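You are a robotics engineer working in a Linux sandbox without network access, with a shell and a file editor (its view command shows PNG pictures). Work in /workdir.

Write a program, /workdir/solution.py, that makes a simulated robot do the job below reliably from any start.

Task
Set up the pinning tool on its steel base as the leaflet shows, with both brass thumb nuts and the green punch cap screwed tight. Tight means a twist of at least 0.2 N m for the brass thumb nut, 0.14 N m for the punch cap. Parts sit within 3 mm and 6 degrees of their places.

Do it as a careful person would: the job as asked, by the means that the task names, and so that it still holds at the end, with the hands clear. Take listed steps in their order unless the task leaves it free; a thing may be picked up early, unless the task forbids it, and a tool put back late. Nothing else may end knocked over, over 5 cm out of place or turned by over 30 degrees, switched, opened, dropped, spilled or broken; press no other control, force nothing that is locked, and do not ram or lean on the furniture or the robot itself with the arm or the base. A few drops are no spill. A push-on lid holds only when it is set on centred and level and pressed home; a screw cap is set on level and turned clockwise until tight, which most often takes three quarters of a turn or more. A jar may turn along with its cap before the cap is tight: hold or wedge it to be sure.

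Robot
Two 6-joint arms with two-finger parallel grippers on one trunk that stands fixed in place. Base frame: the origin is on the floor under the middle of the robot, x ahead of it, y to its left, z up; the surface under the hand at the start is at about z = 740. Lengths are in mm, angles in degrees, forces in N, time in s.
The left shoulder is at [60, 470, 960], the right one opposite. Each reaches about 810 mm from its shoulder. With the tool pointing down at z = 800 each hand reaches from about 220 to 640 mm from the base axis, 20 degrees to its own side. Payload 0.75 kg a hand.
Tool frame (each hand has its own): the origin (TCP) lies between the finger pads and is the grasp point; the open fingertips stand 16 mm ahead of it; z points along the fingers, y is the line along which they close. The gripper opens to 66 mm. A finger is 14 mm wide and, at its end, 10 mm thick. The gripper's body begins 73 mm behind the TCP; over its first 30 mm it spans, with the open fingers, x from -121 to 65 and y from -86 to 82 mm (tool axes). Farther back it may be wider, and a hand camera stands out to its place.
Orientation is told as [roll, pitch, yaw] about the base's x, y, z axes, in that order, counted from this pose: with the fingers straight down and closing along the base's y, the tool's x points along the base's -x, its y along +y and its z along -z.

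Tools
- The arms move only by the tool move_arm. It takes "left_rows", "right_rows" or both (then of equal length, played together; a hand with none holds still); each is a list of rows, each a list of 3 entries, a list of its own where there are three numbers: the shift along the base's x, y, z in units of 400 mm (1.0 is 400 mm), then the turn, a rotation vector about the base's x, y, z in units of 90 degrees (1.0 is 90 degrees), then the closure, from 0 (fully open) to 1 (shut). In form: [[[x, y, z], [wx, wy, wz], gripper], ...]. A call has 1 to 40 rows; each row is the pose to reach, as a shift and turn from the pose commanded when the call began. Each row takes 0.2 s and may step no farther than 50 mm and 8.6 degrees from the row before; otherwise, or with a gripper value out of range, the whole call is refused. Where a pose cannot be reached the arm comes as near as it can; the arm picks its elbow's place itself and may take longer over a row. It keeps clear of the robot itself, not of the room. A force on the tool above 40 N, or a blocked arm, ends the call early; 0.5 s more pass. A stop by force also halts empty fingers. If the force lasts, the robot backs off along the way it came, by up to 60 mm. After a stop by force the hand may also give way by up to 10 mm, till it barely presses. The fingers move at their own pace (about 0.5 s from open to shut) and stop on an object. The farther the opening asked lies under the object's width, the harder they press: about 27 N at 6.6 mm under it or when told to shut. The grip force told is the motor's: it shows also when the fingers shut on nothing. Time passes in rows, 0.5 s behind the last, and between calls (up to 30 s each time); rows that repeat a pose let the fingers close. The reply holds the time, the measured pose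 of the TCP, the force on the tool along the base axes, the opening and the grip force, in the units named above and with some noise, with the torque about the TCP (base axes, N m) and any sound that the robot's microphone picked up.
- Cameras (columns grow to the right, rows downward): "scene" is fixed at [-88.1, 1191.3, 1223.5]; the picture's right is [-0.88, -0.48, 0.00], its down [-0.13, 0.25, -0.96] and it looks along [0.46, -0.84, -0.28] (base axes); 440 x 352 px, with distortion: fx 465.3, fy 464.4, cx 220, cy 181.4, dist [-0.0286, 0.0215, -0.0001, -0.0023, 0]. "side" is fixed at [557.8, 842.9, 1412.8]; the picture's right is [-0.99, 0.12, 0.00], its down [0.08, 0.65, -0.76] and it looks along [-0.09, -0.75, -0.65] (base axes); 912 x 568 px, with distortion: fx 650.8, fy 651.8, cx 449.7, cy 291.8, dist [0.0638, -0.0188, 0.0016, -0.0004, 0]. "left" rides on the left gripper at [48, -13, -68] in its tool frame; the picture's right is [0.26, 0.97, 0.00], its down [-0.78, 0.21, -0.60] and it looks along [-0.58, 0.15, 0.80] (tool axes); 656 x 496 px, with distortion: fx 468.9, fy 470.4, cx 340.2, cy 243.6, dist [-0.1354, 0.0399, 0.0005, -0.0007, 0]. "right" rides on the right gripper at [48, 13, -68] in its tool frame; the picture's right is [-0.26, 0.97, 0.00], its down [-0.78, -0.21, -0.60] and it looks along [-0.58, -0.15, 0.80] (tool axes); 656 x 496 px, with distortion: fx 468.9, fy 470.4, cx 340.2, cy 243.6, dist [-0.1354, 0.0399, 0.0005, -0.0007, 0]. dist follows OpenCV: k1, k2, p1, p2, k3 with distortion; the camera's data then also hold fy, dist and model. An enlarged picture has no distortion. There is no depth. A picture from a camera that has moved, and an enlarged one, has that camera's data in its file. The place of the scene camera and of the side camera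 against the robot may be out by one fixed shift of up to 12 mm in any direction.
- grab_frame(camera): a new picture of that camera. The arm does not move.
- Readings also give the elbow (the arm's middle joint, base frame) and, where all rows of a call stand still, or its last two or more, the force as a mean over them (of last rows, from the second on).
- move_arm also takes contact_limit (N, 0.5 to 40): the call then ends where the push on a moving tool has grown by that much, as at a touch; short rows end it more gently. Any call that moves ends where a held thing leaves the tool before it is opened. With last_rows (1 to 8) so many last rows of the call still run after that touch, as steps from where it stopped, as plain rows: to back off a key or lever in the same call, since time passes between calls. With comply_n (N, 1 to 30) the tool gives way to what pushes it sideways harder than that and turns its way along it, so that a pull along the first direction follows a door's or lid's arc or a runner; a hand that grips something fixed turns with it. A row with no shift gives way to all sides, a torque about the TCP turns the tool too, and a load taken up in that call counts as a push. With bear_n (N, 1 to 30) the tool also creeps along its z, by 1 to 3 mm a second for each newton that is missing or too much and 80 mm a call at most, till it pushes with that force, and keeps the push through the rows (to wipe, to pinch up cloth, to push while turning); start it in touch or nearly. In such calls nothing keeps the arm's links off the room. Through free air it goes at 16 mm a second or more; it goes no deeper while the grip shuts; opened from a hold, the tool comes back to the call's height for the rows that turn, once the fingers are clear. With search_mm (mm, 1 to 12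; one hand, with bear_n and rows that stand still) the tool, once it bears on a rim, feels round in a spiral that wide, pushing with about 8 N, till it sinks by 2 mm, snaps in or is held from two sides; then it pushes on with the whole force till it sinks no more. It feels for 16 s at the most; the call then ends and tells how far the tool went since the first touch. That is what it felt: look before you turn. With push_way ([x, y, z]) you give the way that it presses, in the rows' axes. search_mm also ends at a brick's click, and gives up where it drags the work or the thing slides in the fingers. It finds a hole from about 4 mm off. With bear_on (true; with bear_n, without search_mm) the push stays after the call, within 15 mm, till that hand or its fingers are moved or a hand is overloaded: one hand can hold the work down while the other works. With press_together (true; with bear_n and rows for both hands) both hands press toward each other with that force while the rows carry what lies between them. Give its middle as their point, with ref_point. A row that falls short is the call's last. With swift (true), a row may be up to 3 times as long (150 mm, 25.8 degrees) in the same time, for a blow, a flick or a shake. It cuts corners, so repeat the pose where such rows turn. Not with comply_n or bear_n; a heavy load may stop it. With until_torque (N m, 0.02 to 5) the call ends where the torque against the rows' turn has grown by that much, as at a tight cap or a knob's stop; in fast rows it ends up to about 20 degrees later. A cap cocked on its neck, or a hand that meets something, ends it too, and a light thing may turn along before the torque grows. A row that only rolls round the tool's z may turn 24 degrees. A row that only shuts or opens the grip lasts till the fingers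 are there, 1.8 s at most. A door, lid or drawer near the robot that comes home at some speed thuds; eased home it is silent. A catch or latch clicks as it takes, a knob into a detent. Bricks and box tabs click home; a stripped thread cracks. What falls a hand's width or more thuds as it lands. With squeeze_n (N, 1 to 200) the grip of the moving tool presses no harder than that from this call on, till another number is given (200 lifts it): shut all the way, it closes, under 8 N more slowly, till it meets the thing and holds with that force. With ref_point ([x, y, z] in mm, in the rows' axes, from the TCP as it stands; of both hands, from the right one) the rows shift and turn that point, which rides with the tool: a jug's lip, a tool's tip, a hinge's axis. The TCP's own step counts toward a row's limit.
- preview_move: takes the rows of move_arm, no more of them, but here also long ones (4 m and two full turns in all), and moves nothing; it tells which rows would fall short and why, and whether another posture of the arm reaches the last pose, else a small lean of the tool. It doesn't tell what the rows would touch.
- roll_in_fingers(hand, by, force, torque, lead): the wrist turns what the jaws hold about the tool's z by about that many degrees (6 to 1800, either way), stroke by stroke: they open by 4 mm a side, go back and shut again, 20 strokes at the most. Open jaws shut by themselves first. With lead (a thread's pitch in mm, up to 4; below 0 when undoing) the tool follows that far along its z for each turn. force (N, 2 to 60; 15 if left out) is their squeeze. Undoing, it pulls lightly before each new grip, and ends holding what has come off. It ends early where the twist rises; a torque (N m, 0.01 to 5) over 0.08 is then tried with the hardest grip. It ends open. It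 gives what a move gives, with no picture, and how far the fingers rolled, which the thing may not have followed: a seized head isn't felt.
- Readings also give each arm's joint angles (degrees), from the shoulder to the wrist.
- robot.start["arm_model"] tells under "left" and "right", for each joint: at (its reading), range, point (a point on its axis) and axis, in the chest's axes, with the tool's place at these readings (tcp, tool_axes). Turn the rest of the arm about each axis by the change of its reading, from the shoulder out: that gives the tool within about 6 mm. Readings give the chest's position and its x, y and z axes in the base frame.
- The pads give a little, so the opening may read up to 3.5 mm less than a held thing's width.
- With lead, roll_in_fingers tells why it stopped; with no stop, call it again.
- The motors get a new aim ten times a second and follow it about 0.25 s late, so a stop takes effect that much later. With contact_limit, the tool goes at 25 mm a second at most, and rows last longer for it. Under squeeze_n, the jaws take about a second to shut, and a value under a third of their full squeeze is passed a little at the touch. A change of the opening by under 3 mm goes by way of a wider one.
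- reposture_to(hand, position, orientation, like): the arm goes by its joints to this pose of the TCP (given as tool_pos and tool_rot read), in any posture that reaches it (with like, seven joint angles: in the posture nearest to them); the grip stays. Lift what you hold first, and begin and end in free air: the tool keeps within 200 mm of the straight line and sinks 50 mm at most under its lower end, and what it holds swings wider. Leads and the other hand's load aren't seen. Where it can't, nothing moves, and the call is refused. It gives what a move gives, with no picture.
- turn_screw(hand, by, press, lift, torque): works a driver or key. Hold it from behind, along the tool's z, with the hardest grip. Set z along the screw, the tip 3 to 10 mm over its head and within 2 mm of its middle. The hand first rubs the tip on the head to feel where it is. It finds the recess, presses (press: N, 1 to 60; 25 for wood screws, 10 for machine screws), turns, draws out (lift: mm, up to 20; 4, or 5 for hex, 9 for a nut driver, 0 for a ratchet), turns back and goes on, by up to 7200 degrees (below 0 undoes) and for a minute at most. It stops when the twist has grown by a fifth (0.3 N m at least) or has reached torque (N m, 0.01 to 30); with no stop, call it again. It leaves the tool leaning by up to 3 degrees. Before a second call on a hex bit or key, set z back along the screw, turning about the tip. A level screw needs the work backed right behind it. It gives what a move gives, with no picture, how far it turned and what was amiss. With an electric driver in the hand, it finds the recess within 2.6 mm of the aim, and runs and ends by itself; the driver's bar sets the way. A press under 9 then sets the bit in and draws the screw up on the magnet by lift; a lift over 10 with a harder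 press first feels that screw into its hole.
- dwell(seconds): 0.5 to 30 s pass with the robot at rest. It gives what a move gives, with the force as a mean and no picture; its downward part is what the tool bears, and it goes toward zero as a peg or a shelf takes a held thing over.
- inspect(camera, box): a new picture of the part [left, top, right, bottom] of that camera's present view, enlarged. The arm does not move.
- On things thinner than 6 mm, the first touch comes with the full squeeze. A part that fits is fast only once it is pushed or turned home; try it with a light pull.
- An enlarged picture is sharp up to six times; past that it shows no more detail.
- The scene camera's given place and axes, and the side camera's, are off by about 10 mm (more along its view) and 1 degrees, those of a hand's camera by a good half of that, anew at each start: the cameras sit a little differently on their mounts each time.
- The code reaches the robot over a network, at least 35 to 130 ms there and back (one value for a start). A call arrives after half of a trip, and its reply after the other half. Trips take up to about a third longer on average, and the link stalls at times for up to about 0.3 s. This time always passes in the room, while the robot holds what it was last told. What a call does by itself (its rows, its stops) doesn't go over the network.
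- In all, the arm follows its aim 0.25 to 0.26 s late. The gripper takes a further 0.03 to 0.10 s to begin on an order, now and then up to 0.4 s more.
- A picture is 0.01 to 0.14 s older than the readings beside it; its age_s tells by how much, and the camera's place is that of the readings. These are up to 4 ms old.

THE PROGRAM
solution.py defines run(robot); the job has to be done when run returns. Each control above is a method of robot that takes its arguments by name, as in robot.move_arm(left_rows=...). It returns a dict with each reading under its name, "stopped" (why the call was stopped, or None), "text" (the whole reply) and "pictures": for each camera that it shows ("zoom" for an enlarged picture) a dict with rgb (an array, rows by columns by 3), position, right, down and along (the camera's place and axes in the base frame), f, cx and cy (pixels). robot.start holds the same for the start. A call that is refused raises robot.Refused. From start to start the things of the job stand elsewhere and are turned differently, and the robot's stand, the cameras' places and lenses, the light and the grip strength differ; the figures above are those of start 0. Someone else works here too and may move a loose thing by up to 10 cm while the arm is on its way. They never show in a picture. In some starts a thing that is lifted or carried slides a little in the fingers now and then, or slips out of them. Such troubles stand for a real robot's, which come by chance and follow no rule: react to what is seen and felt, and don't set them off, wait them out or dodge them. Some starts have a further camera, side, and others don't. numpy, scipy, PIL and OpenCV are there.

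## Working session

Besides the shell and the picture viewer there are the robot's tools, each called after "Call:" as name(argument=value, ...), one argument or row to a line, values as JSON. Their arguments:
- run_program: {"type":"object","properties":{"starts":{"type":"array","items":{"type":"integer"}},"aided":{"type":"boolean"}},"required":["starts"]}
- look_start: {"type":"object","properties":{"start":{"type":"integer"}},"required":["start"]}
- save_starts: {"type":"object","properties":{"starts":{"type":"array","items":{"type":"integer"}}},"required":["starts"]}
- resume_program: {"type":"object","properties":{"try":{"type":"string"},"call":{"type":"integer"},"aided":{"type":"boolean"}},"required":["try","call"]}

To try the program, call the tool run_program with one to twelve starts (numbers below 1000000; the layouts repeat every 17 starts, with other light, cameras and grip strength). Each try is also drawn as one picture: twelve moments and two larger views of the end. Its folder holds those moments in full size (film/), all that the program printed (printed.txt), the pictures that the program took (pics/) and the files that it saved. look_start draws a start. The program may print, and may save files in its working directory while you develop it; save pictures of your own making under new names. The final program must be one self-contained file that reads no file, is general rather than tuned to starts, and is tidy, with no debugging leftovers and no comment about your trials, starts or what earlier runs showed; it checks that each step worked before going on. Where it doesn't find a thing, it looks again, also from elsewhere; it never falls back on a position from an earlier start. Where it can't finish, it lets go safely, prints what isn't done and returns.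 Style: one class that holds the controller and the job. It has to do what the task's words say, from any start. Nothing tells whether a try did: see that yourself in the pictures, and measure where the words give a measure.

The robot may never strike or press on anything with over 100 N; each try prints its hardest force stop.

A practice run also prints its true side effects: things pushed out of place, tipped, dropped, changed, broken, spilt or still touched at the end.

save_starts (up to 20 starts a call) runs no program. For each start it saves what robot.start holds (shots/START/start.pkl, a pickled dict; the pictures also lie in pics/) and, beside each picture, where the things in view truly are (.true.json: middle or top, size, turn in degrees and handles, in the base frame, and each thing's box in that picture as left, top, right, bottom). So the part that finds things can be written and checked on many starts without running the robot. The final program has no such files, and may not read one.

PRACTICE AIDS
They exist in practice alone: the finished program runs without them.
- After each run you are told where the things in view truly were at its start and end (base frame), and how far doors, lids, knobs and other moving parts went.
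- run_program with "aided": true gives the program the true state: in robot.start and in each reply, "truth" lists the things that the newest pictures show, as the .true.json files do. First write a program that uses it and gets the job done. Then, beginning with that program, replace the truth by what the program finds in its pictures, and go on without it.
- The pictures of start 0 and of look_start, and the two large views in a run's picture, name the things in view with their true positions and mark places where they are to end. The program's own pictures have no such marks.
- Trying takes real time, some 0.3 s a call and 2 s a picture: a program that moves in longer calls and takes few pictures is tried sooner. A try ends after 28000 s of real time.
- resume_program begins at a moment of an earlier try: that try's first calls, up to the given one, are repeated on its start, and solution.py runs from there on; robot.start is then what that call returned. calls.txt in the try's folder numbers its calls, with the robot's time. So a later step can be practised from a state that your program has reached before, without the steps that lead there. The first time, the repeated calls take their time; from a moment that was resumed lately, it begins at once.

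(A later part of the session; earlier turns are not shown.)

```bash
cd /workdir; mkdir -p dev v; cat > dev/layouts.py <<'E'
import json,glob,pickle,numpy as np
names=['tool base','nest block','anvil bush','strap clamp','brass thumb nut','guide pillar','die spring','top bar','punch','punch cap']
for s in range(17):
    seen={}
    cams=[]
    for c in ['side','scene','left','right']:
        try: t=json.load(open(f'shots/{s}/pics/000_{c}.true.json'))
        except Exception as e: continue
        cams.append(c)
        for o in t['things']:
            if o['name'] in names: seen[(o['name'],tuple(o['centre']))]=o
    d=pickle.load(open(f'shots/{s}/start.pkl','rb'))
    print('---',s,cams,d['left_tool_pos'],d['right_tool_pos'],d['chest position'], d['pictures']['scene']['position'], d['pictures']['scene']['rgb'].shape,d['pictures']['left']['rgb'].shape,d['pictures']['left']['f'],d['pictures']['left']['dist'])
    print('; '.join(f"{n.split()[-1]} {int(c[0])},{int(c[1])}"+(f" y{int(o['yaw'])}" if n in('tool base','nest block','top bar','strap clamp','punch') else '') for nn in names for (n,c),o in seen.items() if n==nn))
E
python3 dev/layouts.py
python3 -c "
from PIL import Image
ims=[Image.open(f'shots/{s}/pics/000_side.png') for s in range(17)]
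print([i.size for i in ims])
for k in range(0,17,6):
    W=Image.new('RGB',(1824,1704))
    for j,i in enumerate(ims[k:k+6]):
        W.paste(i.resize((912,568)),((j%2)*912,(j//2)*568))
    W.save(f'v/side{k}.png')
"
```

```text
--- 0 ['side', 'scene', 'left', 'right'] [381.2, 169.2, 986.2] [382.8, -163.5, 982.1] [0.0, -0.0, 960.0] [ -88.1 1191.3 1223.5] (352, 440, 3) (496, 656, 3) 468.9 [-0.1354  0.0399  0.0005 -0.0007  0.    ]
base 476,100 y-90; block 460,-108 y-151; bush 400,46; clamp 554,-101 y108; clamp 393,-20 y-4; nut 718,356; nut 398,235; pillar 626,368; pillar 626,252; spring 725,444; spring 449,222; bar 628,-72 y-92; punch 608,67 y46; cap 456,315
--- 1 ['side', 'scene', 'left', 'right'] [325.1, 138.8, 1057.2] [262.1, -121.7, 1078.4] [-0.1, -0.1, 959.9] [ 104.   892.9 1119.5] (352, 440, 3) (496, 656, 3) 468.9 [-0.1354  0.0399  0.0005 -0.0007  0.    ]
base 455,145 y-62; block 423,-67 y103; bush 615,342; clamp 317,182 y86; clamp 450,-186 y-51; nut 386,368; nut 496,-24; pillar 576,418; pillar 576,302; spring 590,233; spring 479,421; bar 568,-119 y-90; punch 466,296 y-58; cap 320,386
--- 2 ['side', 'scene', 'left', 'right'] [346.4, 65.5, 991.1] [467.5, -314.2, 979.2] [-0.2, -0.1, 960.1] [  76.7 -744.2 1192.3] (352, 440, 3) (496, 656, 3) 468.9 [-0.1354  0.0399  0.0005 -0.0007  0.    ]
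base 426,0 y-90; block 355,-211 y99; bush 342,-13; clamp 371,-322 y94; clamp 486,-341 y81; nut 596,48; nut 397,264; pillar 576,268; pillar 576,152; spring 350,269; spring 506,200; bar 495,-200 y94; punch 329,88 y-71; cap 522,-44
--- 3 ['side', 'scene', 'left', 'right'] [312.5, 166.7, 1050.7] [332.1, -118.5, 1000.1] [-0.0, 0.0, 960.0] [ 174.8 -713.1 1166.8] (352, 440, 3) (496, 656, 3) 468.9 [-0.1354  0.0399  0.0005 -0.0007  0.    ]
base 412,84 y176; block 313,-189 y111; bush 438,431; clamp 282,-7 y-93; clamp 434,-81 y-135; nut 282,267; nut 339,208; pillar 476,368; pillar 476,252; spring 411,279; spring 276,128; bar 467,-193 y16; punch 319,357 y-1; cap 631,400
--- 4 ['side', 'scene', 'left', 'right'] [368.7, 196.8, 1022.4] [365.9, -201.3, 1013.8] [0.0, 0.2, 960.0] [  34.7  777.1 1244.1] (352, 440, 3) (496, 656, 3) 468.9 [-0.1354  0.0399  0.0005 -0.0007  0.    ]
base 361,10 y170; block 333,-172 y-60; bush 346,326; clamp 611,-182 y-71; clamp 508,-118 y-12; nut 508,178; nut 293,196; pillar 526,368; pillar 526,252; spring 562,258; spring 411,427; bar 515,60 y-74; punch 397,175 y29; cap 713,358
--- 5 ['side', 'scene', 'left', 'right'] [319.4, 152.5, 1054.0] [330.3, -123.7, 1046.5] [-0.1, 0.2, 960.0] [ 137.1  999.9 1184.6] (352, 440, 3) (496, 656, 3) 468.9 [-0.1354  0.0399  0.0005 -0.0007  0.    ]
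base 427,35 y-101; block 565,26 y-144; bush 483,354; clamp 473,-107 y-38; clamp 330,145 y95; nut 331,299; nut 433,236; pillar 576,418; pillar 576,302; spring 509,239; spring 443,496; bar 621,-167 y-158; punch 376,212 y160; cap 388,354
--- 6 ['side', 'scene', 'left', 'right'] [326.8, 261.3, 1068.0] [347.7, -52.1, 1020.8] [0.1, -0.2, 960.1] [-198.8 -428.  1259.1] (352, 440, 3) (496, 656, 3) 468.9 [-0.1354  0.0399  0.0005 -0.0007  0.    ]
base 383,181 y-92; block 415,9 y71; bush 266,223; clamp 526,-175 y-92; clamp 338,36 y92; nut 428,463; nut 399,342; pillar 526,418; pillar 526,302; spring 344,333; spring 536,486; bar 515,-5 y102; punch 314,412 y145; cap 460,347
--- 7 ['side', 'scene', 'left', 'right'] [329.0, 714.2, 1064.6] [322.2, -144.0, 1001.5] [-0.1, 0.1, 960.0] [  58.5 -646.6 1138.1] (352, 440, 3) (496, 656, 3) 468.9 [-0.1354  0.0399  0.0005 -0.0007  0.    ]
base 511,83 y-92; block 518,-252 y-45; bush 420,181; clamp 396,-73 y-39; clamp 421,-201 y-77; nut 635,-37; nut 493,218; pillar 626,318; pillar 626,202; spring 540,289; spring 548,217; bar 551,-148 y174; punch 768,359 y-121; cap 610,27
--- 8 ['side', 'scene', 'left', 'right'] [372.5, 189.0, 1023.3] [329.9, -123.3, 991.6] [0.0, -0.0, 959.9] [   34.7 -1055.8  1135.3] (352, 440, 3) (496, 656, 3) 468.9 [-0.1354  0.0399  0.0005 -0.0007  0.    ]
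base 386,78 y-18; block 339,-87 y57; bush 379,206; clamp 526,61 y-180; clamp 380,-189 y-124; nut 307,195; nut 438,226; pillar 526,368; pillar 526,252; spring 410,345; spring 463,336; bar 496,-184 y-108; punch 337,337 y-82; cap 378,268
--- 9 ['side', 'scene', 'left', 'right'] [361.7, 210.0, 1047.2] [345.2, -68.3, 1001.4] [-0.0, -0.1, 959.8] [ 214.6 -676.  1231.4] (352, 440, 3) (496, 656, 3) 468.9 [-0.1354  0.0399  0.0005 -0.0007  0.    ]
base 450,126 y-86; block 398,-57 y90; bush 347,191; clamp 384,-242 y8; clamp 362,40 y-88; nut 561,127; nut 422,339; pillar 576,368; pillar 576,252; spring 461,295; spring 417,279; bar 550,-72 y-179; punch 533,428 y-92; cap 325,-28
--- 10 ['side', 'scene', 'left', 'right'] [264.6, 118.3, 1078.1] [318.8, -152.8, 1040.7] [0.1, -0.1, 960.0] [ 254.1 -717.  1200.2] (352, 440, 3) (496, 656, 3) 468.9 [-0.1354  0.0399  0.0005 -0.0007  0.    ]
base 367,96 y-100; block 437,-180 y-75; bush 515,262; clamp 357,-240 y-116; clamp 391,-85 y-1; nut 541,106; nut 488,203; pillar 576,318; pillar 576,202; spring 520,393; spring 466,131; bar 532,-42 y84; punch 454,273 y90; cap 343,347
--- 11 ['side', 'scene', 'left', 'right'] [332.8, 119.2, 983.8] [368.8, -194.3, 1016.6] [-0.0, -0.1, 960.0] [  75.2 -719.  1139.2] (352, 440, 3) (496, 656, 3) 468.9 [-0.1354  0.0399  0.0005 -0.0007  0.    ]
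base 385,136 y-78; block 413,-121 y-125; bush 359,293; clamp 357,-13 y48; clamp 440,-2 y-150; nut 591,398; nut 659,-141; pillar 526,368; pillar 526,252; spring 293,310; spring 432,416; bar 568,-237 y6; punch 277,161 y-27; cap 428,350
--- 12 ['side', 'scene', 'left', 'right'] [357.4, 217.4, 1051.7] [331.4, -121.7, 1028.0] [-0.1, 0.1, 959.8] [-204.4 -420.7 1152.6] (352, 440, 3) (496, 656, 3) 468.9 [-0.1354  0.0399  0.0005 -0.0007  0.    ]
base 376,272 y169; block 302,80 y79; bush 399,513; clamp 405,-173 y146; clamp 558,-137 y10; nut 405,103; nut 413,-93; pillar 526,418; pillar 526,302; spring 446,446; spring 412,45; bar 504,-3 y82; punch 424,392 y95; cap 372,172
--- 13 ['side', 'scene', 'left', 'right'] [270.6, 103.2, 1074.0] [353.3, -222.5, 1070.9] [-0.0, 0.1, 960.0] [ 194.5 -772.  1149.3] (352, 440, 3) (496, 656, 3) 468.9 [-0.1354  0.0399  0.0005 -0.0007  0.    ]
base 406,29 y-94; block 342,-271 y147; bush 548,-20; clamp 381,-123 y-112; clamp 622,-238 y-7; nut 303,34; nut 368,188; pillar 526,268; pillar 526,152; spring 462,174; spring 554,37; bar 504,-184 y101; punch 374,259 y-170; cap 454,260
--- 14 ['side', 'scene', 'left', 'right'] [285.7, 44.7, 1079.0] [406.8, -359.4, 1032.1] [0.1, -0.1, 960.0] [ 130.4  773.4 1159.5] (352, 440, 3) (496, 656, 3) 468.9 [-0.1354  0.0399  0.0005 -0.0007  0.    ]
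base 433,-40 y-100; block 584,-3 y-8; bush 493,101; clamp 335,-191 y-93; clamp 408,-228 y109; nut 542,71; nut 596,-86; pillar 576,268; pillar 576,152; spring 430,287; spring 358,97; bar 583,-295 y103; punch 378,183 y97; cap 477,182
--- 15 ['side', 'scene', 'left', 'right'] [326.5, 136.4, 1023.6] [328.2, -130.3, 1050.2] [-0.1, 0.0, 959.9] [  86.1 -795.3 1158.9] (352, 440, 3) (496, 656, 3) 468.9 [-0.1354  0.0399  0.0005 -0.0007  0.    ]
base 327,57 y88; block 343,-188 y-148; bush 619,322; clamp 500,-2 y157; clamp 489,-99 y-152; nut 446,64; nut 390,198; pillar 526,268; pillar 526,152; spring 370,308; spring 586,238; bar 549,-292 y-2; punch 555,68 y96; cap 444,220
--- 16 ['side', 'scene', 'left', 'right'] [260.7, 127.8, 1074.8] [267.7, -109.9, 1073.0] [-0.1, 0.1, 960.0] [   1.5 1194.1 1342. ] (352, 440, 3) (496, 656, 3) 468.9 [-0.1354  0.0399  0.0005 -0.0007  0.    ]
base 379,28 y-83; block 329,-197 y84; bush 526,444; clamp 476,161 y-110; clamp 397,-127 y-119; nut 441,397; nut 491,47; pillar 526,368; pillar 526,252; spring 389,175; spring 547,116; bar 280,37 y95; punch 557,179 y-16; cap 324,320
[(912, 568), (912, 568), (912, 568), (912, 568), (912, 568), (912, 568), (912, 568), (912, 568), (912, 568), (912, 568), (912, 568), (912, 568), (912, 568), (912, 568), (912, 568), (912, 568), (912, 568)]
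```

View /workdir/v/side0.png

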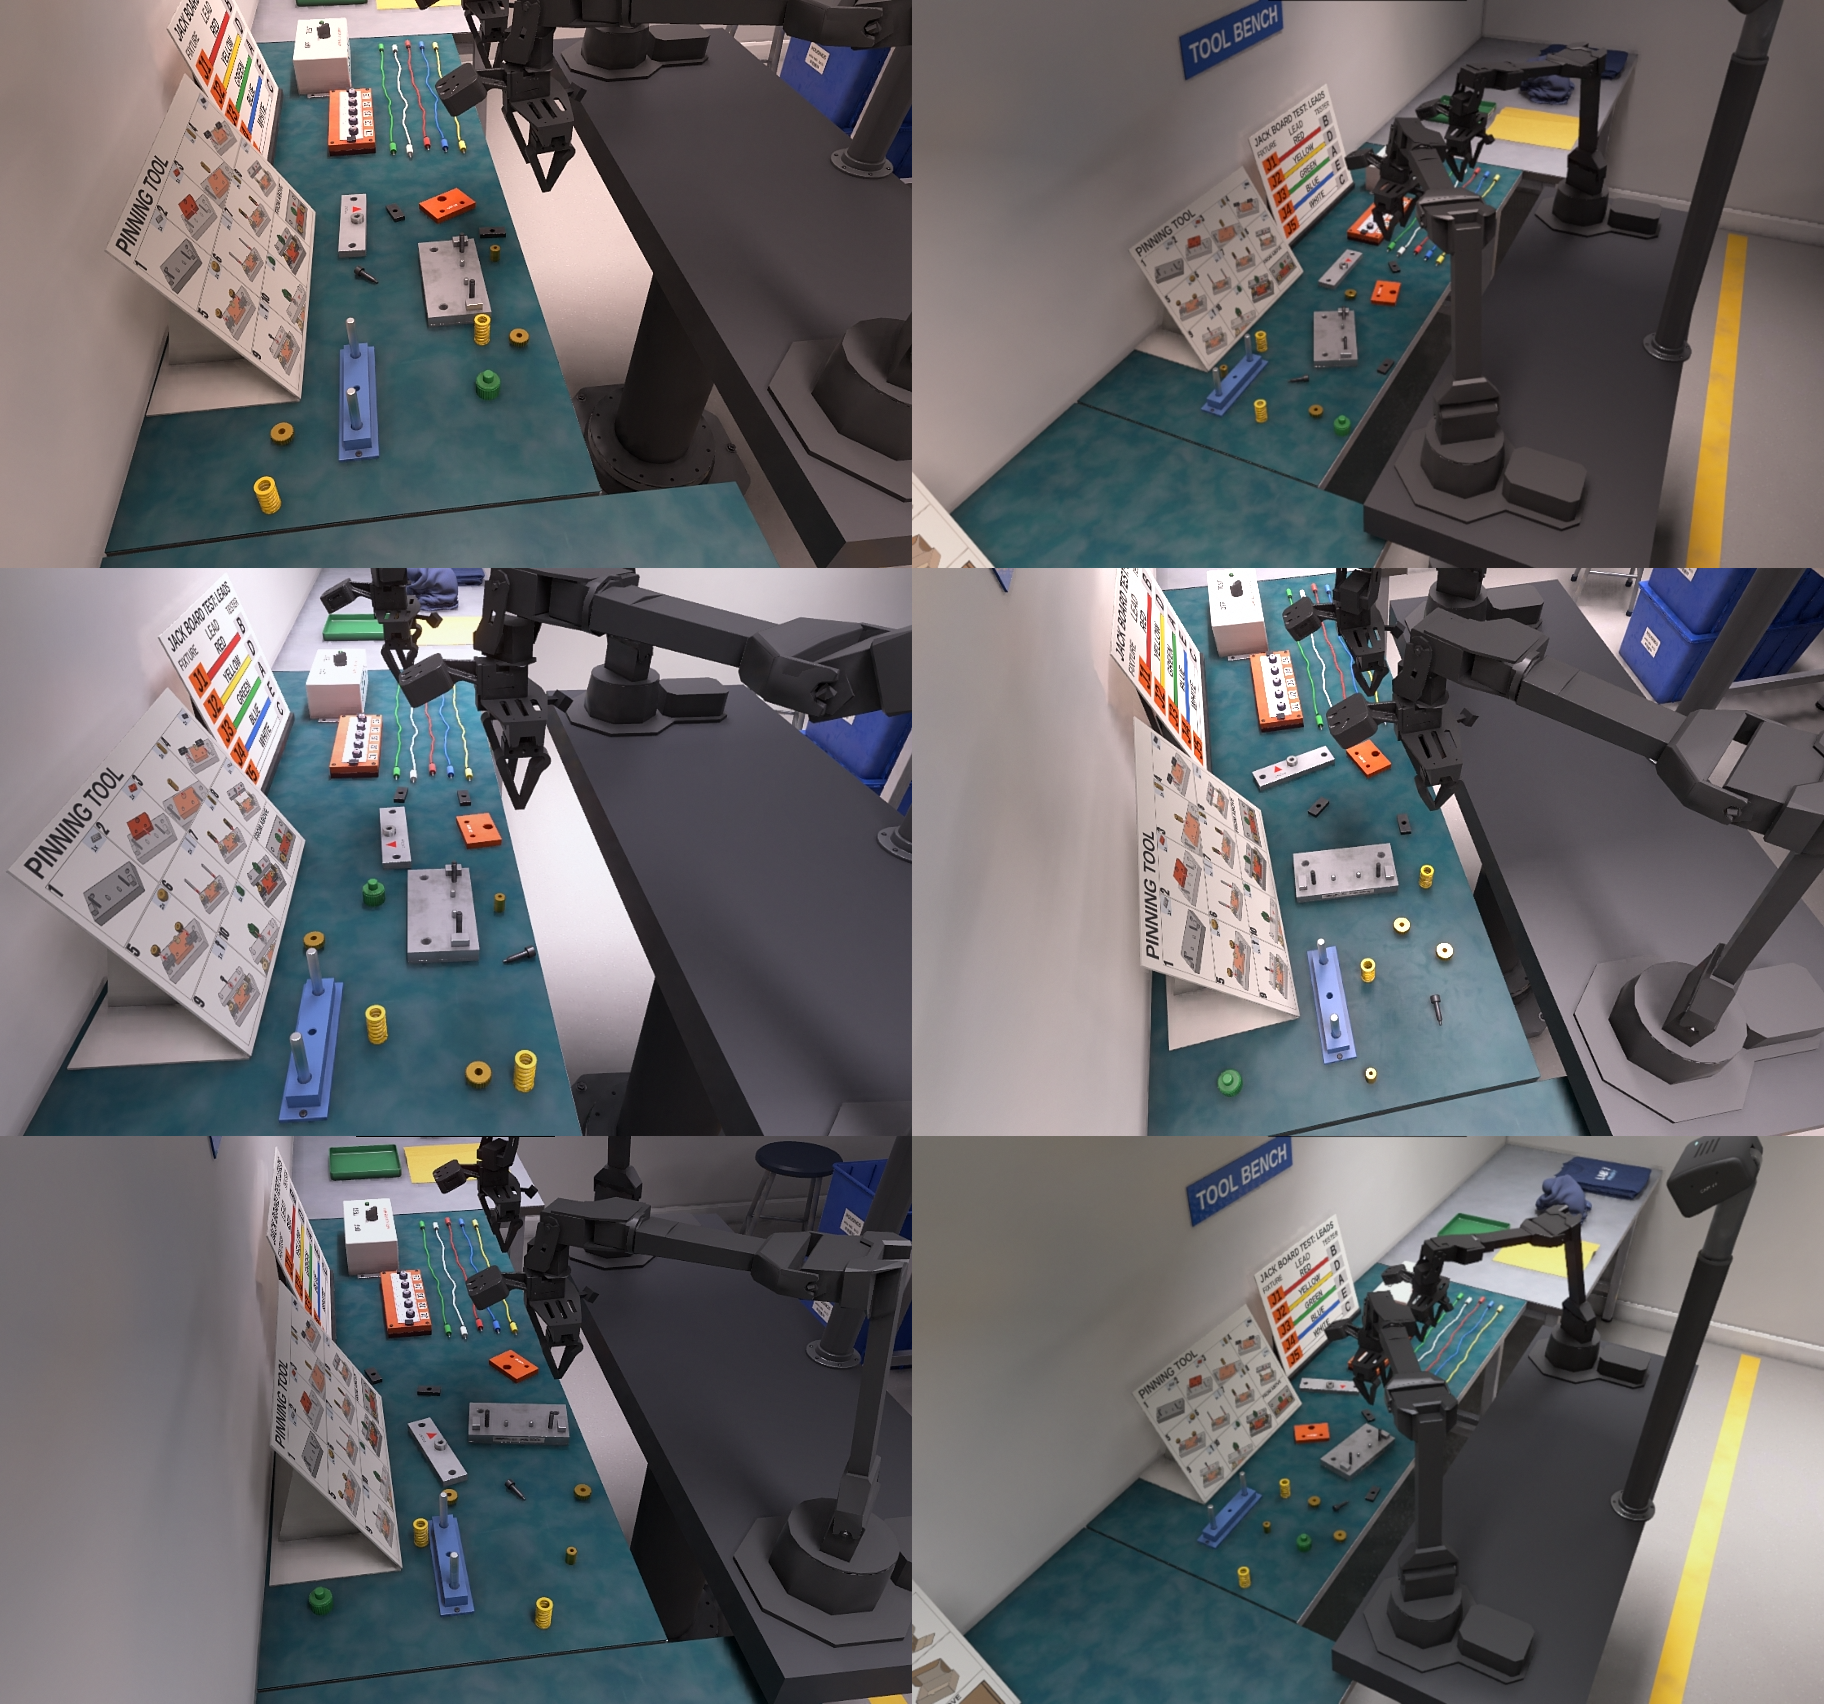

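View /workdir/v/side6.png

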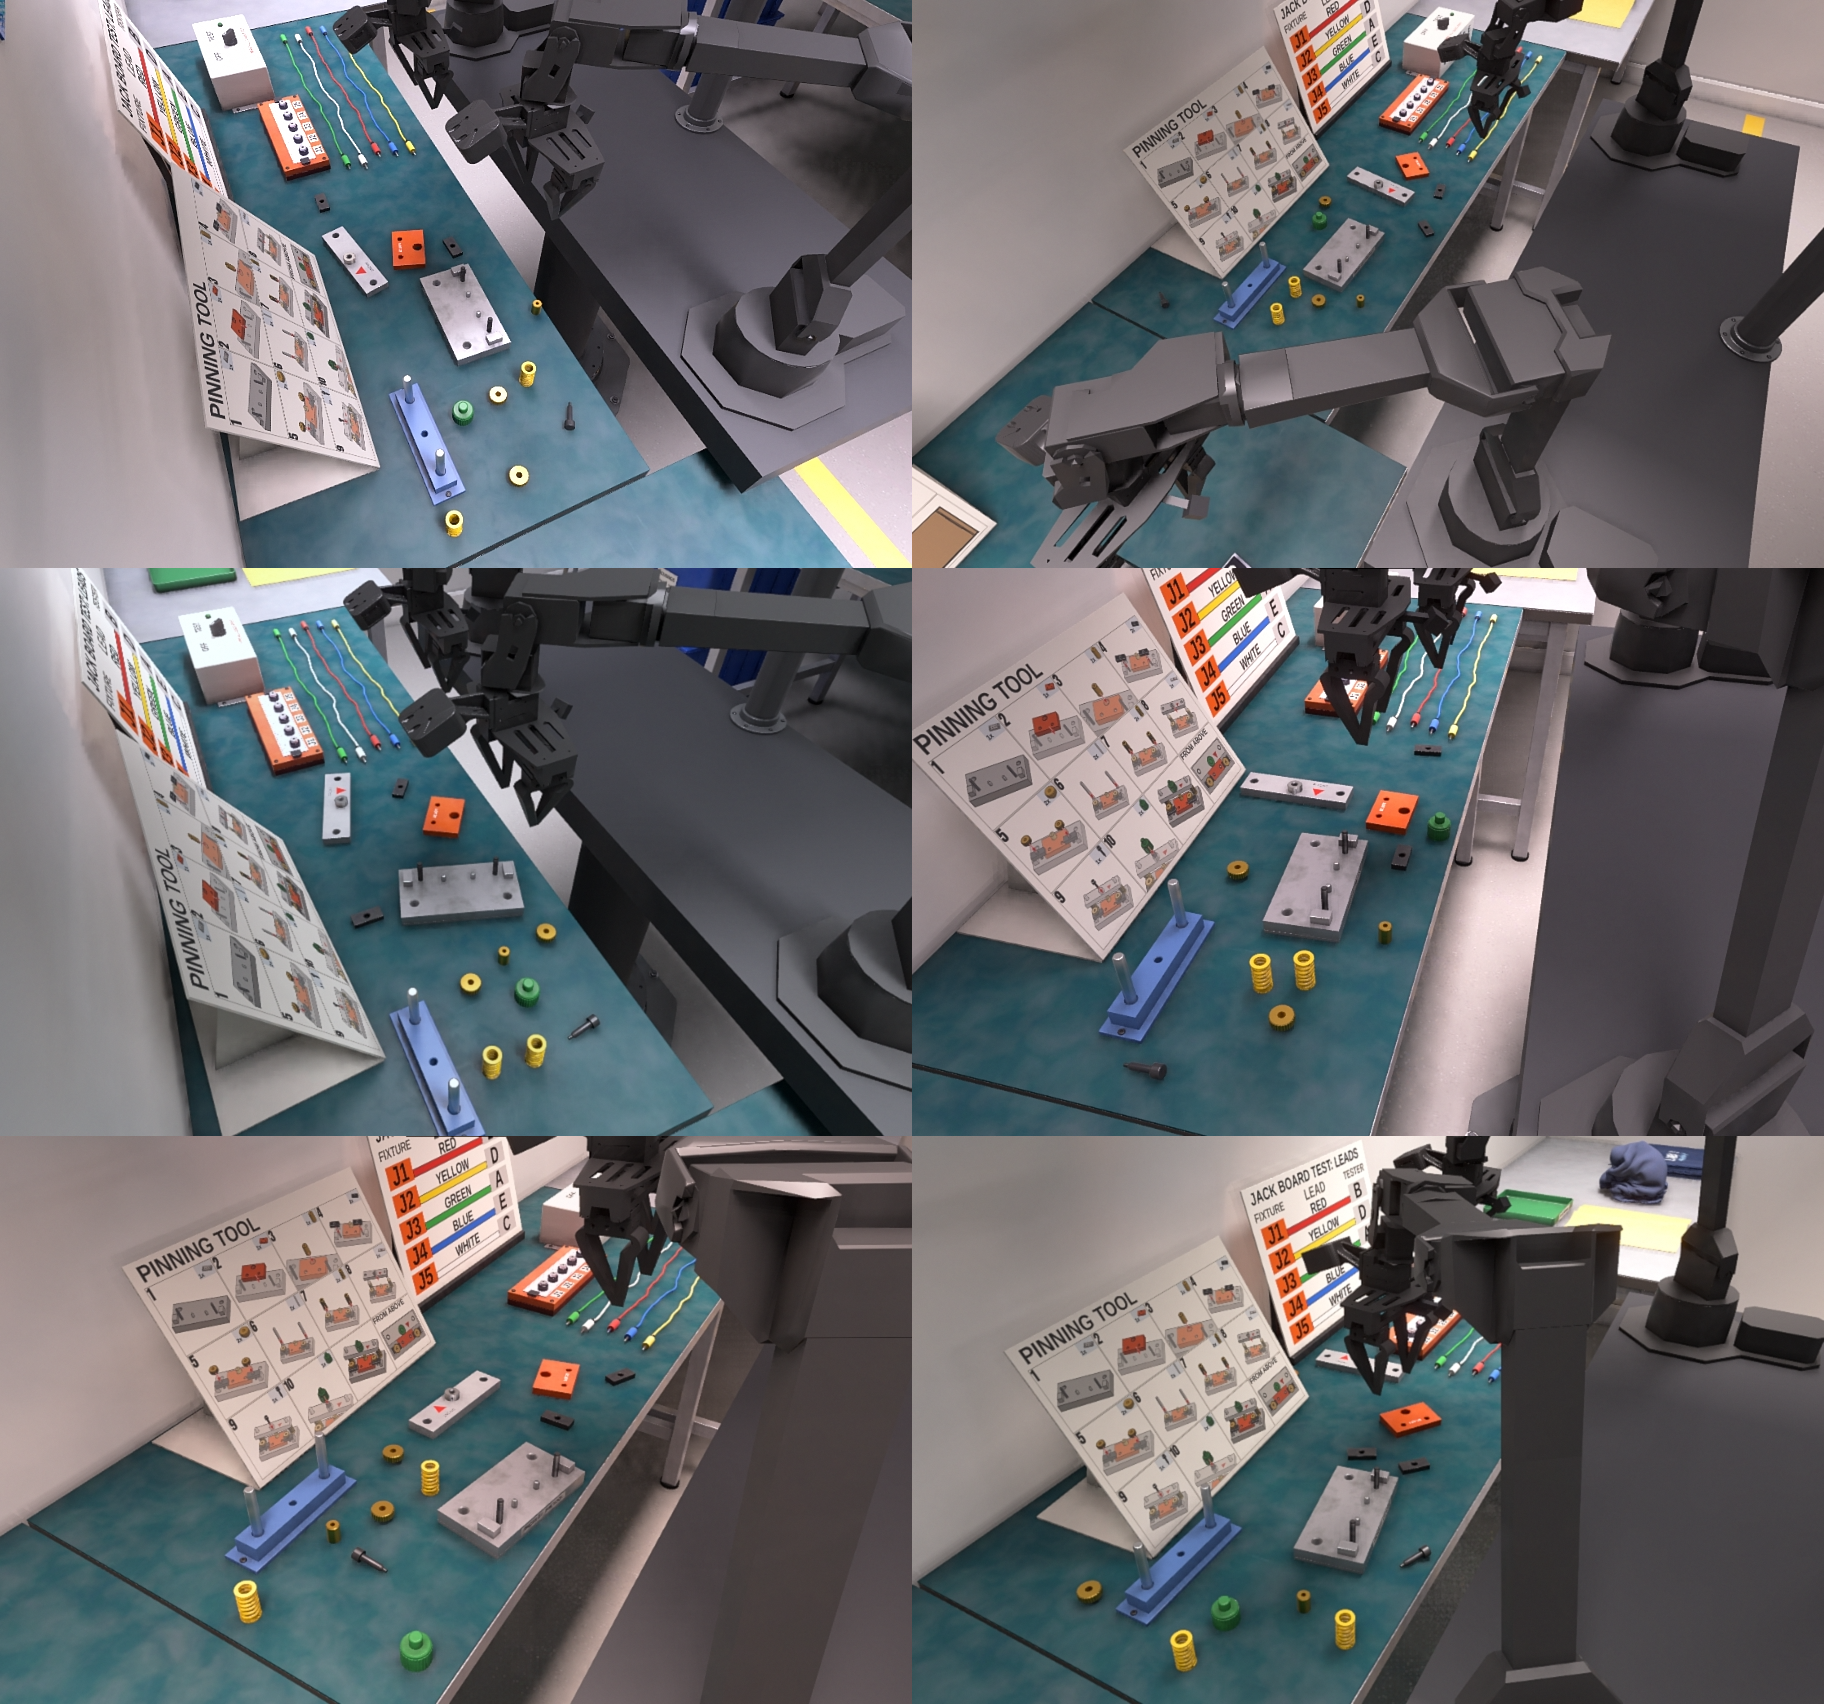

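View /workdir/v/side12.png

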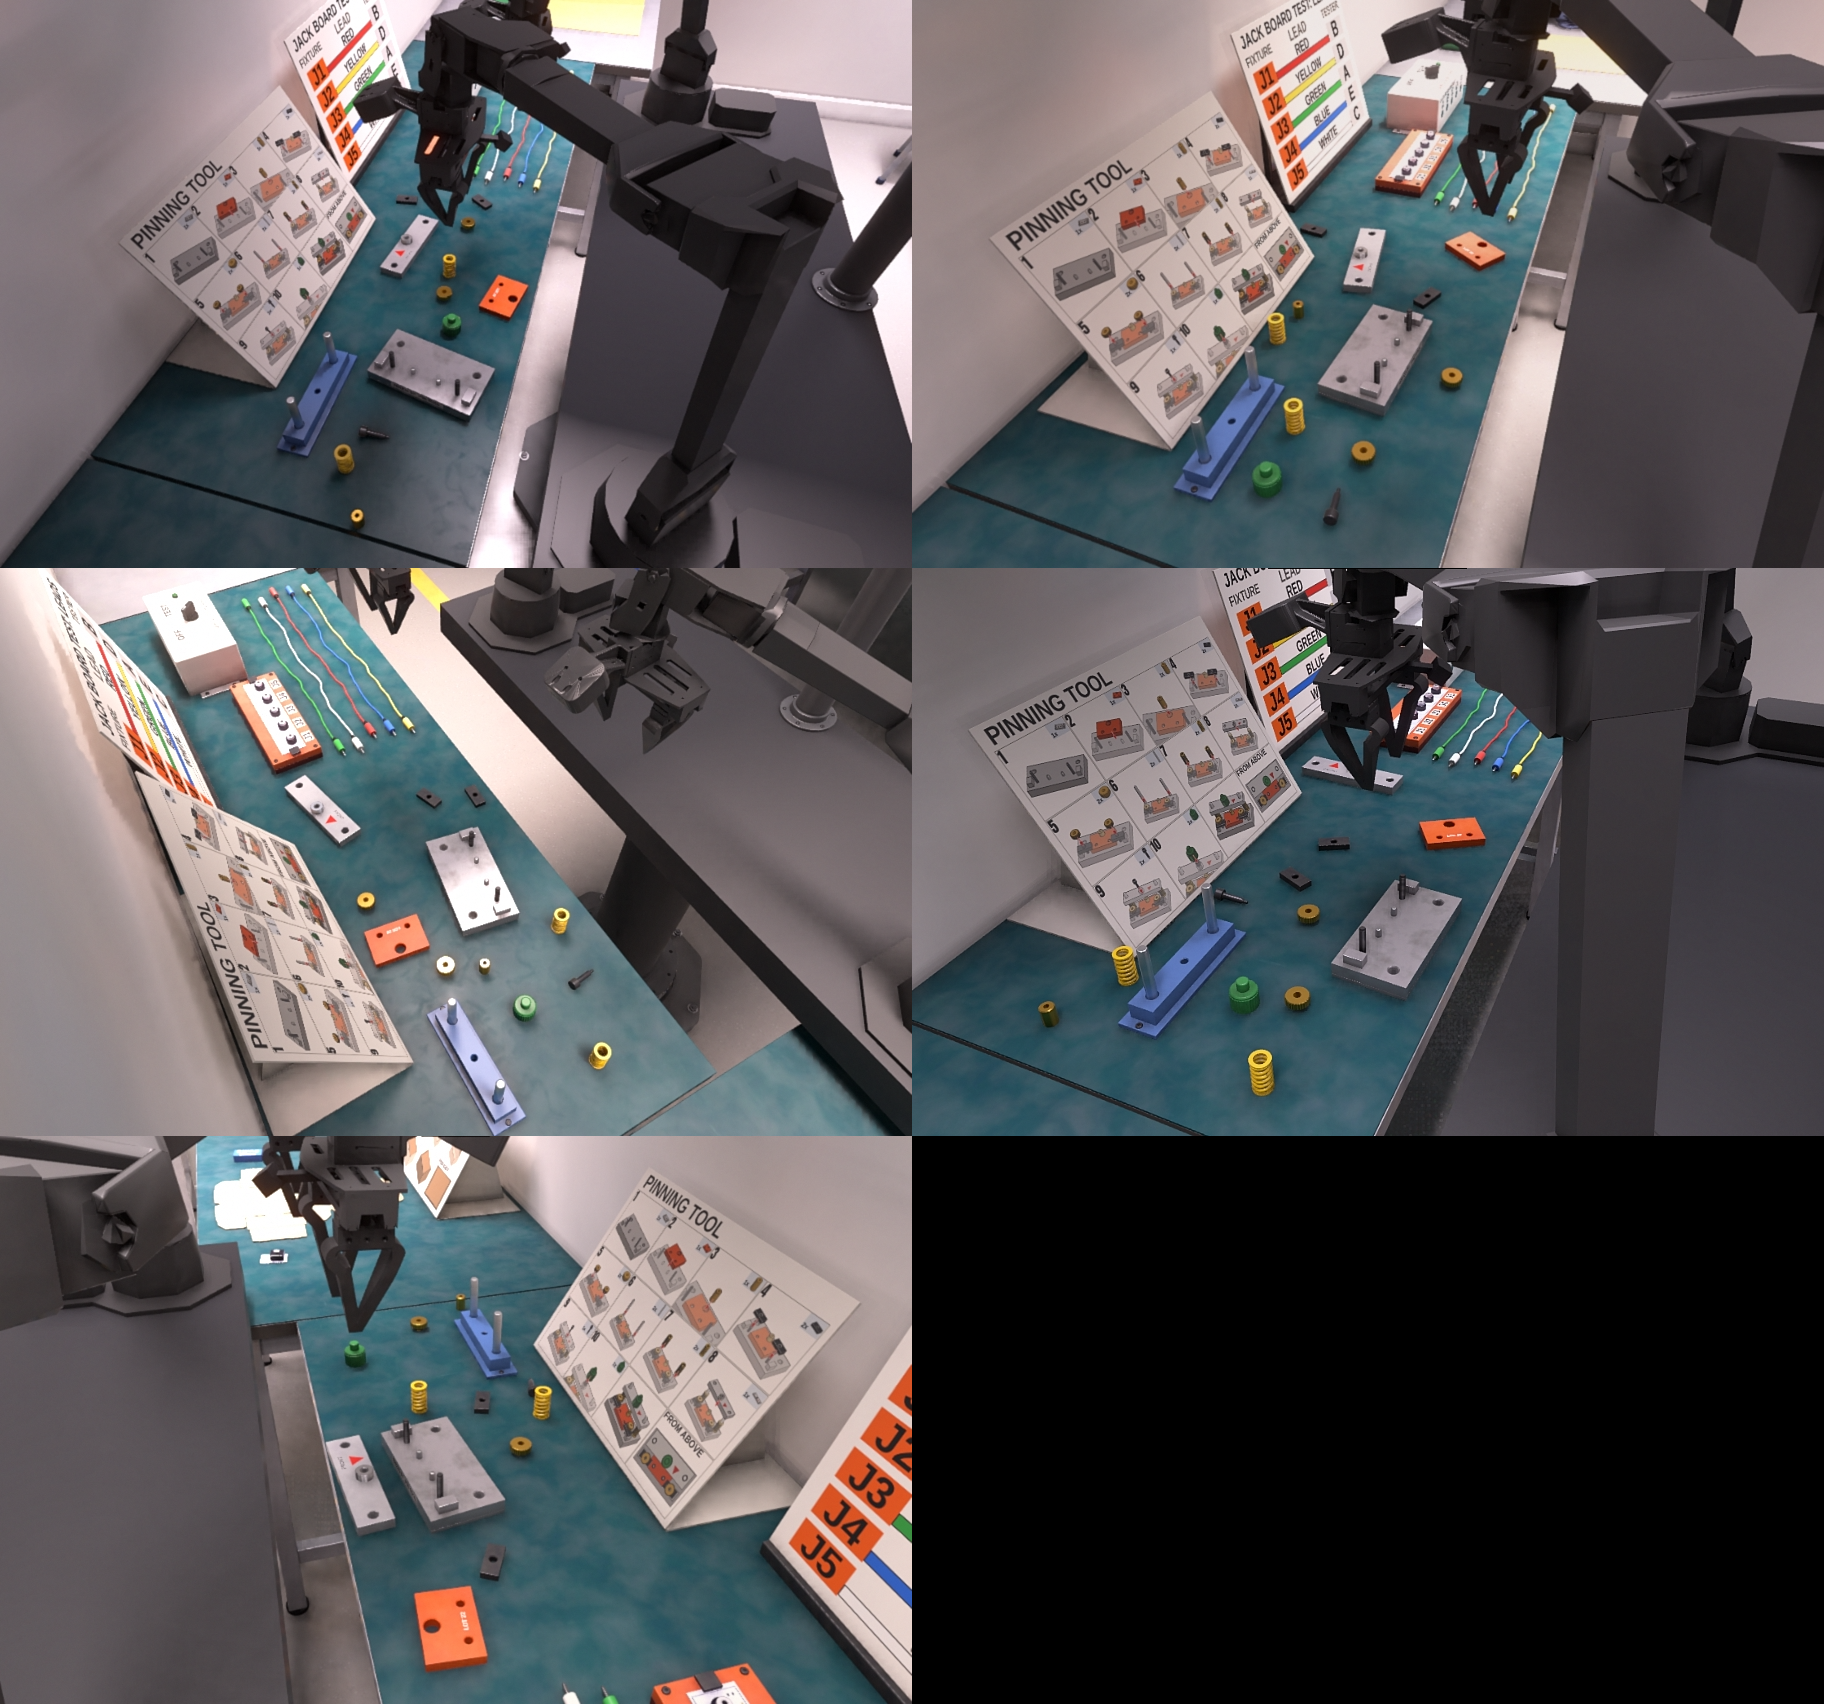

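```bash
cd /workdir; cat > solution.py <<'E'
import numpy as np, os, sys, time
def run(robot):
    print(os.getcwd(), os.listdir('.'), sys.version, os.cpu_count())
    print([a for a in dir(robot) if not a.startswith('_')])
    print(robot.start.keys())
    print(robot.start.get('truth'))
    for box in ([0,20,340,400],[20,80,160,240],[130,40,280,200],[70,200,210,330],[200,110,340,260],[130,270,260,390],[190,200,320,330]):
        r=robot.inspect(camera='side',box=box)
        p=r['pictures']['zoom']
        print({k:(v if k!='rgb' else v.shape) for k,v in p.items()})
    print(r['text'])
    print(r.keys())
    for box in ([340,255,480,380],[320,190,560,290],[160,300,420,520]):
        r=robot.inspect(camera='side',box=box)
    r=robot.move_arm(left_rows=[[[0,0,-0.02*i],[0,0,0],0] for i in range(1,6)])
    print(r['text'], r['pictures'].keys(), r.keys())
    print(r.get('truth'))
    r=robot.preview_move(left_rows=[[[0.3,0,-0.5],[0,0,0],0],[[0.3,0,-0.5],[0,0,1],0],[[1.3,0,-0.5],[0,0,1],0]])
    print(r)
    r=robot.dwell(seconds=0.5)
    print(r['text'], r['pictures'].keys())
    r=robot.grab_frame(camera='left')
    print(r['text'], r['pictures'].keys())
E
```

```text
(no output)
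```

Call:
run_program(
  starts=[9],
  aided=true,
)

```text
start 9: the program ran to its end; ended at 5 s after 14 calls; force stops 0; side effects: none; picture: runs/002_start9/film.png
truly, at the start (base frame, mm): tool base middle [450.0, 126.0, 768.0], turned -86.0 degrees; nest block middle [398.0, -57.0, 746.0], turned 90.0 degrees; anvil bush middle [347.0, 191.0, 752.0], turned 128.0 degrees; strap clamp middle [384.0, -242.0, 744.0], turned 8.0 degrees; guide pillar middle [576.0, 368.0, 788.0], turned -90.0 degrees; die spring middle [461.0, 295.0, 760.0], turned -178.0 degrees; strap clamp middle [362.0, 40.0, 744.0], turned -88.0 degrees; guide pillar middle [576.0, 252.0, 788.0], turned -90.0 degrees; die spring middle [417.0, 279.0, 760.0], turned 107.0 degrees; top bar middle [550.0, -72.0, 752.0], turned -179.0 degrees; punch middle [533.0, 428.0, 746.0], turned -92.0 degrees; brass thumb nut middle [561.0, 127.0, 747.0], turned -102.0 degrees; brass thumb nut middle [422.0, 339.0, 747.0], turned -85.0 degrees; punch cap middle [325.0, -28.0, 757.0], turned 126.0 degrees; yellow plug middle [355.0, -309.0, 746.0], turned 0.0 degrees; blue plug middle [390.0, -321.0, 746.0], turned 0.0 degrees
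truly, at the end (base frame, mm): tool base middle [450.0, 126.0, 768.0], turned -86.0 degrees; nest block middle [398.0, -57.0, 746.0], turned 90.0 degrees; anvil bush middle [347.0, 191.0, 752.0], turned 128.0 degrees; strap clamp middle [384.0, -242.0, 744.0], turned 8.0 degrees; guide pillar middle [576.0, 368.0, 788.0], turned -90.0 degrees; die spring middle [461.0, 295.0, 760.0], turned -178.0 degrees; strap clamp middle [362.0, 40.0, 744.0], turned -88.0 degrees; guide pillar middle [576.0, 252.0, 788.0], turned -90.0 degrees; die spring middle [417.0, 279.0, 760.0], turned 107.0 degrees; top bar middle [550.0, -72.0, 752.0], turned -179.0 degrees; punch middle [533.0, 428.0, 746.0], turned -92.0 degrees; brass thumb nut middle [561.0, 127.0, 747.0], turned -102.0 degrees; brass thumb nut middle [422.0, 339.0, 747.0], turned -85.0 degrees; punch cap middle [325.0, -28.0, 757.0], turned 126.0 degrees; yellow plug middle [355.0, -309.0, 746.0], turned 0.0 degrees; blue plug middle [390.0, -321.0, 746.0], turned 0.0 degrees
0, 749.0]}, {'name': 'guide pillar', 'centre': [576.0, 368.0, 788.0], 'size': [12.0, 12.0, 85.0], 'yaw': -90.0, 'tilt': 0, 'foot_top_z': [746.0, 831.0]}, {'name': 'die spring', 'centre': [461.0, 295.0, 760.0], 'size': [22.0, 21.0, 40.0], 'yaw': -178.0, 'tilt': 0, 'foot_top_z': [740.0, 780.0]}, {'name': 'strap clamp', 'centre': [362.0, 40.0, 744.0], 'size': [44.0, 20.0, 9.0], 'yaw': -88.0, 'tilt': 0, 'foot_top_z': [740.0, 749.0]}, {'name': 'guide pillar', 'centre': [576.0, 252.0, 788.0], 'size': [12.0, 12.0, 85.0], 'yaw': -90.0, 'tilt': 0, 'foot_top_z': [746.0, 831.0]}, {'name': 'die spring', 'centre': [417.0, 279.0, 760.0], 'size': [22.0, 21.0, 40.0], 'yaw': 107.0, 'tilt': 0, 'foot_top_z': [740.0, 780.0]}, {'name': 'top bar', 'centre': [550.0,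 -72.0, 752.0], 'size': [164.0, 44.0, 24.0], 'yaw': -179.0, 'tilt': 0, 'foot_top_z': [740.0, 764.0]}, {'name': 'punch', 'centre': [533.0, 428.0, 746.0], 'size': [15.0, 15.0, 44.0], 'yaw': -92.0, 'tilt': 82, 'foot_top_z': [735.0, 756.0]}, {'name': 'brass thumb nut', 'centre': [561.0, 127.0, 747.0], 'size': [28.0, 28.0, 15.0], 'yaw': -102.0, 'tilt': 0, 'foot_top_z': [740.0, 755.0]}, {'name': 'brass thumb nut', 'centre': [422.0, 339.0, 747.0], 'size': [28.0, 28.0, 15.0], 'yaw': -85.0, 'tilt': 0, 'foot_top_z': [740.0, 755.0]}, {'name': 'punch cap', 'centre': [325.0, -28.0, 757.0], 'size': [32.0, 32.0, 35.0], 'yaw': 126.0, 'tilt': 0, 'foot_top_z': [740.0, 775.0]}, {'name': 'yellow plug', 'centre': [355.0, -309.0, 746.0], 'size': [12.0, 12.0, 52.0], 'yaw': 0.0, 'tilt': 90, 'foot_top_z': [739.0, 753.0]}, {'name': 'blue plug', 'centre': [390.0, -321.0, 746.0], 'size': [12.0, 12.0, 52.0], 'yaw': 0.0, 'tilt': 90, 'foot_top_z': [739.0, 753.0]}], 'pictures': {}}
t: 4.4
left_tool_pos: [361.2, 210.3, 1012.5]
left_tool_rot: [0.5, 0.6, -0.1]
left_ft_force: [0.3, -0.4, 1.6]
left_mean force: [0.79, -0.47, 1.04]
left_wrist_torque: [0.01, 0.02, -0.02]
left_width: 66.1
left_gripper_force: 0.0
left_joint angles: [40.8, 8.4, 0.0, 88.5, 0.0, 83.9, 40.6]
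left_elbow: [138.1, 402.8, 1248.0]
right_tool_pos: [345.2, -68.3, 1001.2]
right_tool_rot: [-1.0, 0.8, 0.4]
right_ft_force: [0.0, 0.3, 0.3]
right_mean force: [0.39, 0.69, 0.21]
right_wrist_torque: [-0.07, -0.01, 0.0]
right_width: 66.0
right_gripper_force: 0.1
right_joint angles: [54.6, 29.0, 0.0, 59.7, 0.1, 92.7, 54.1]
right_elbow: [172.8, -306.3, 1192.4]
chest position: [-0.0, -0.1, 959.8]
chest axes: [[1.0, 0.0, 0.0], [0.0, 1.0, 0.0], [0.0, 0.0, 1.0]] dict_keys([])
taken dict_keys(['left'])
```

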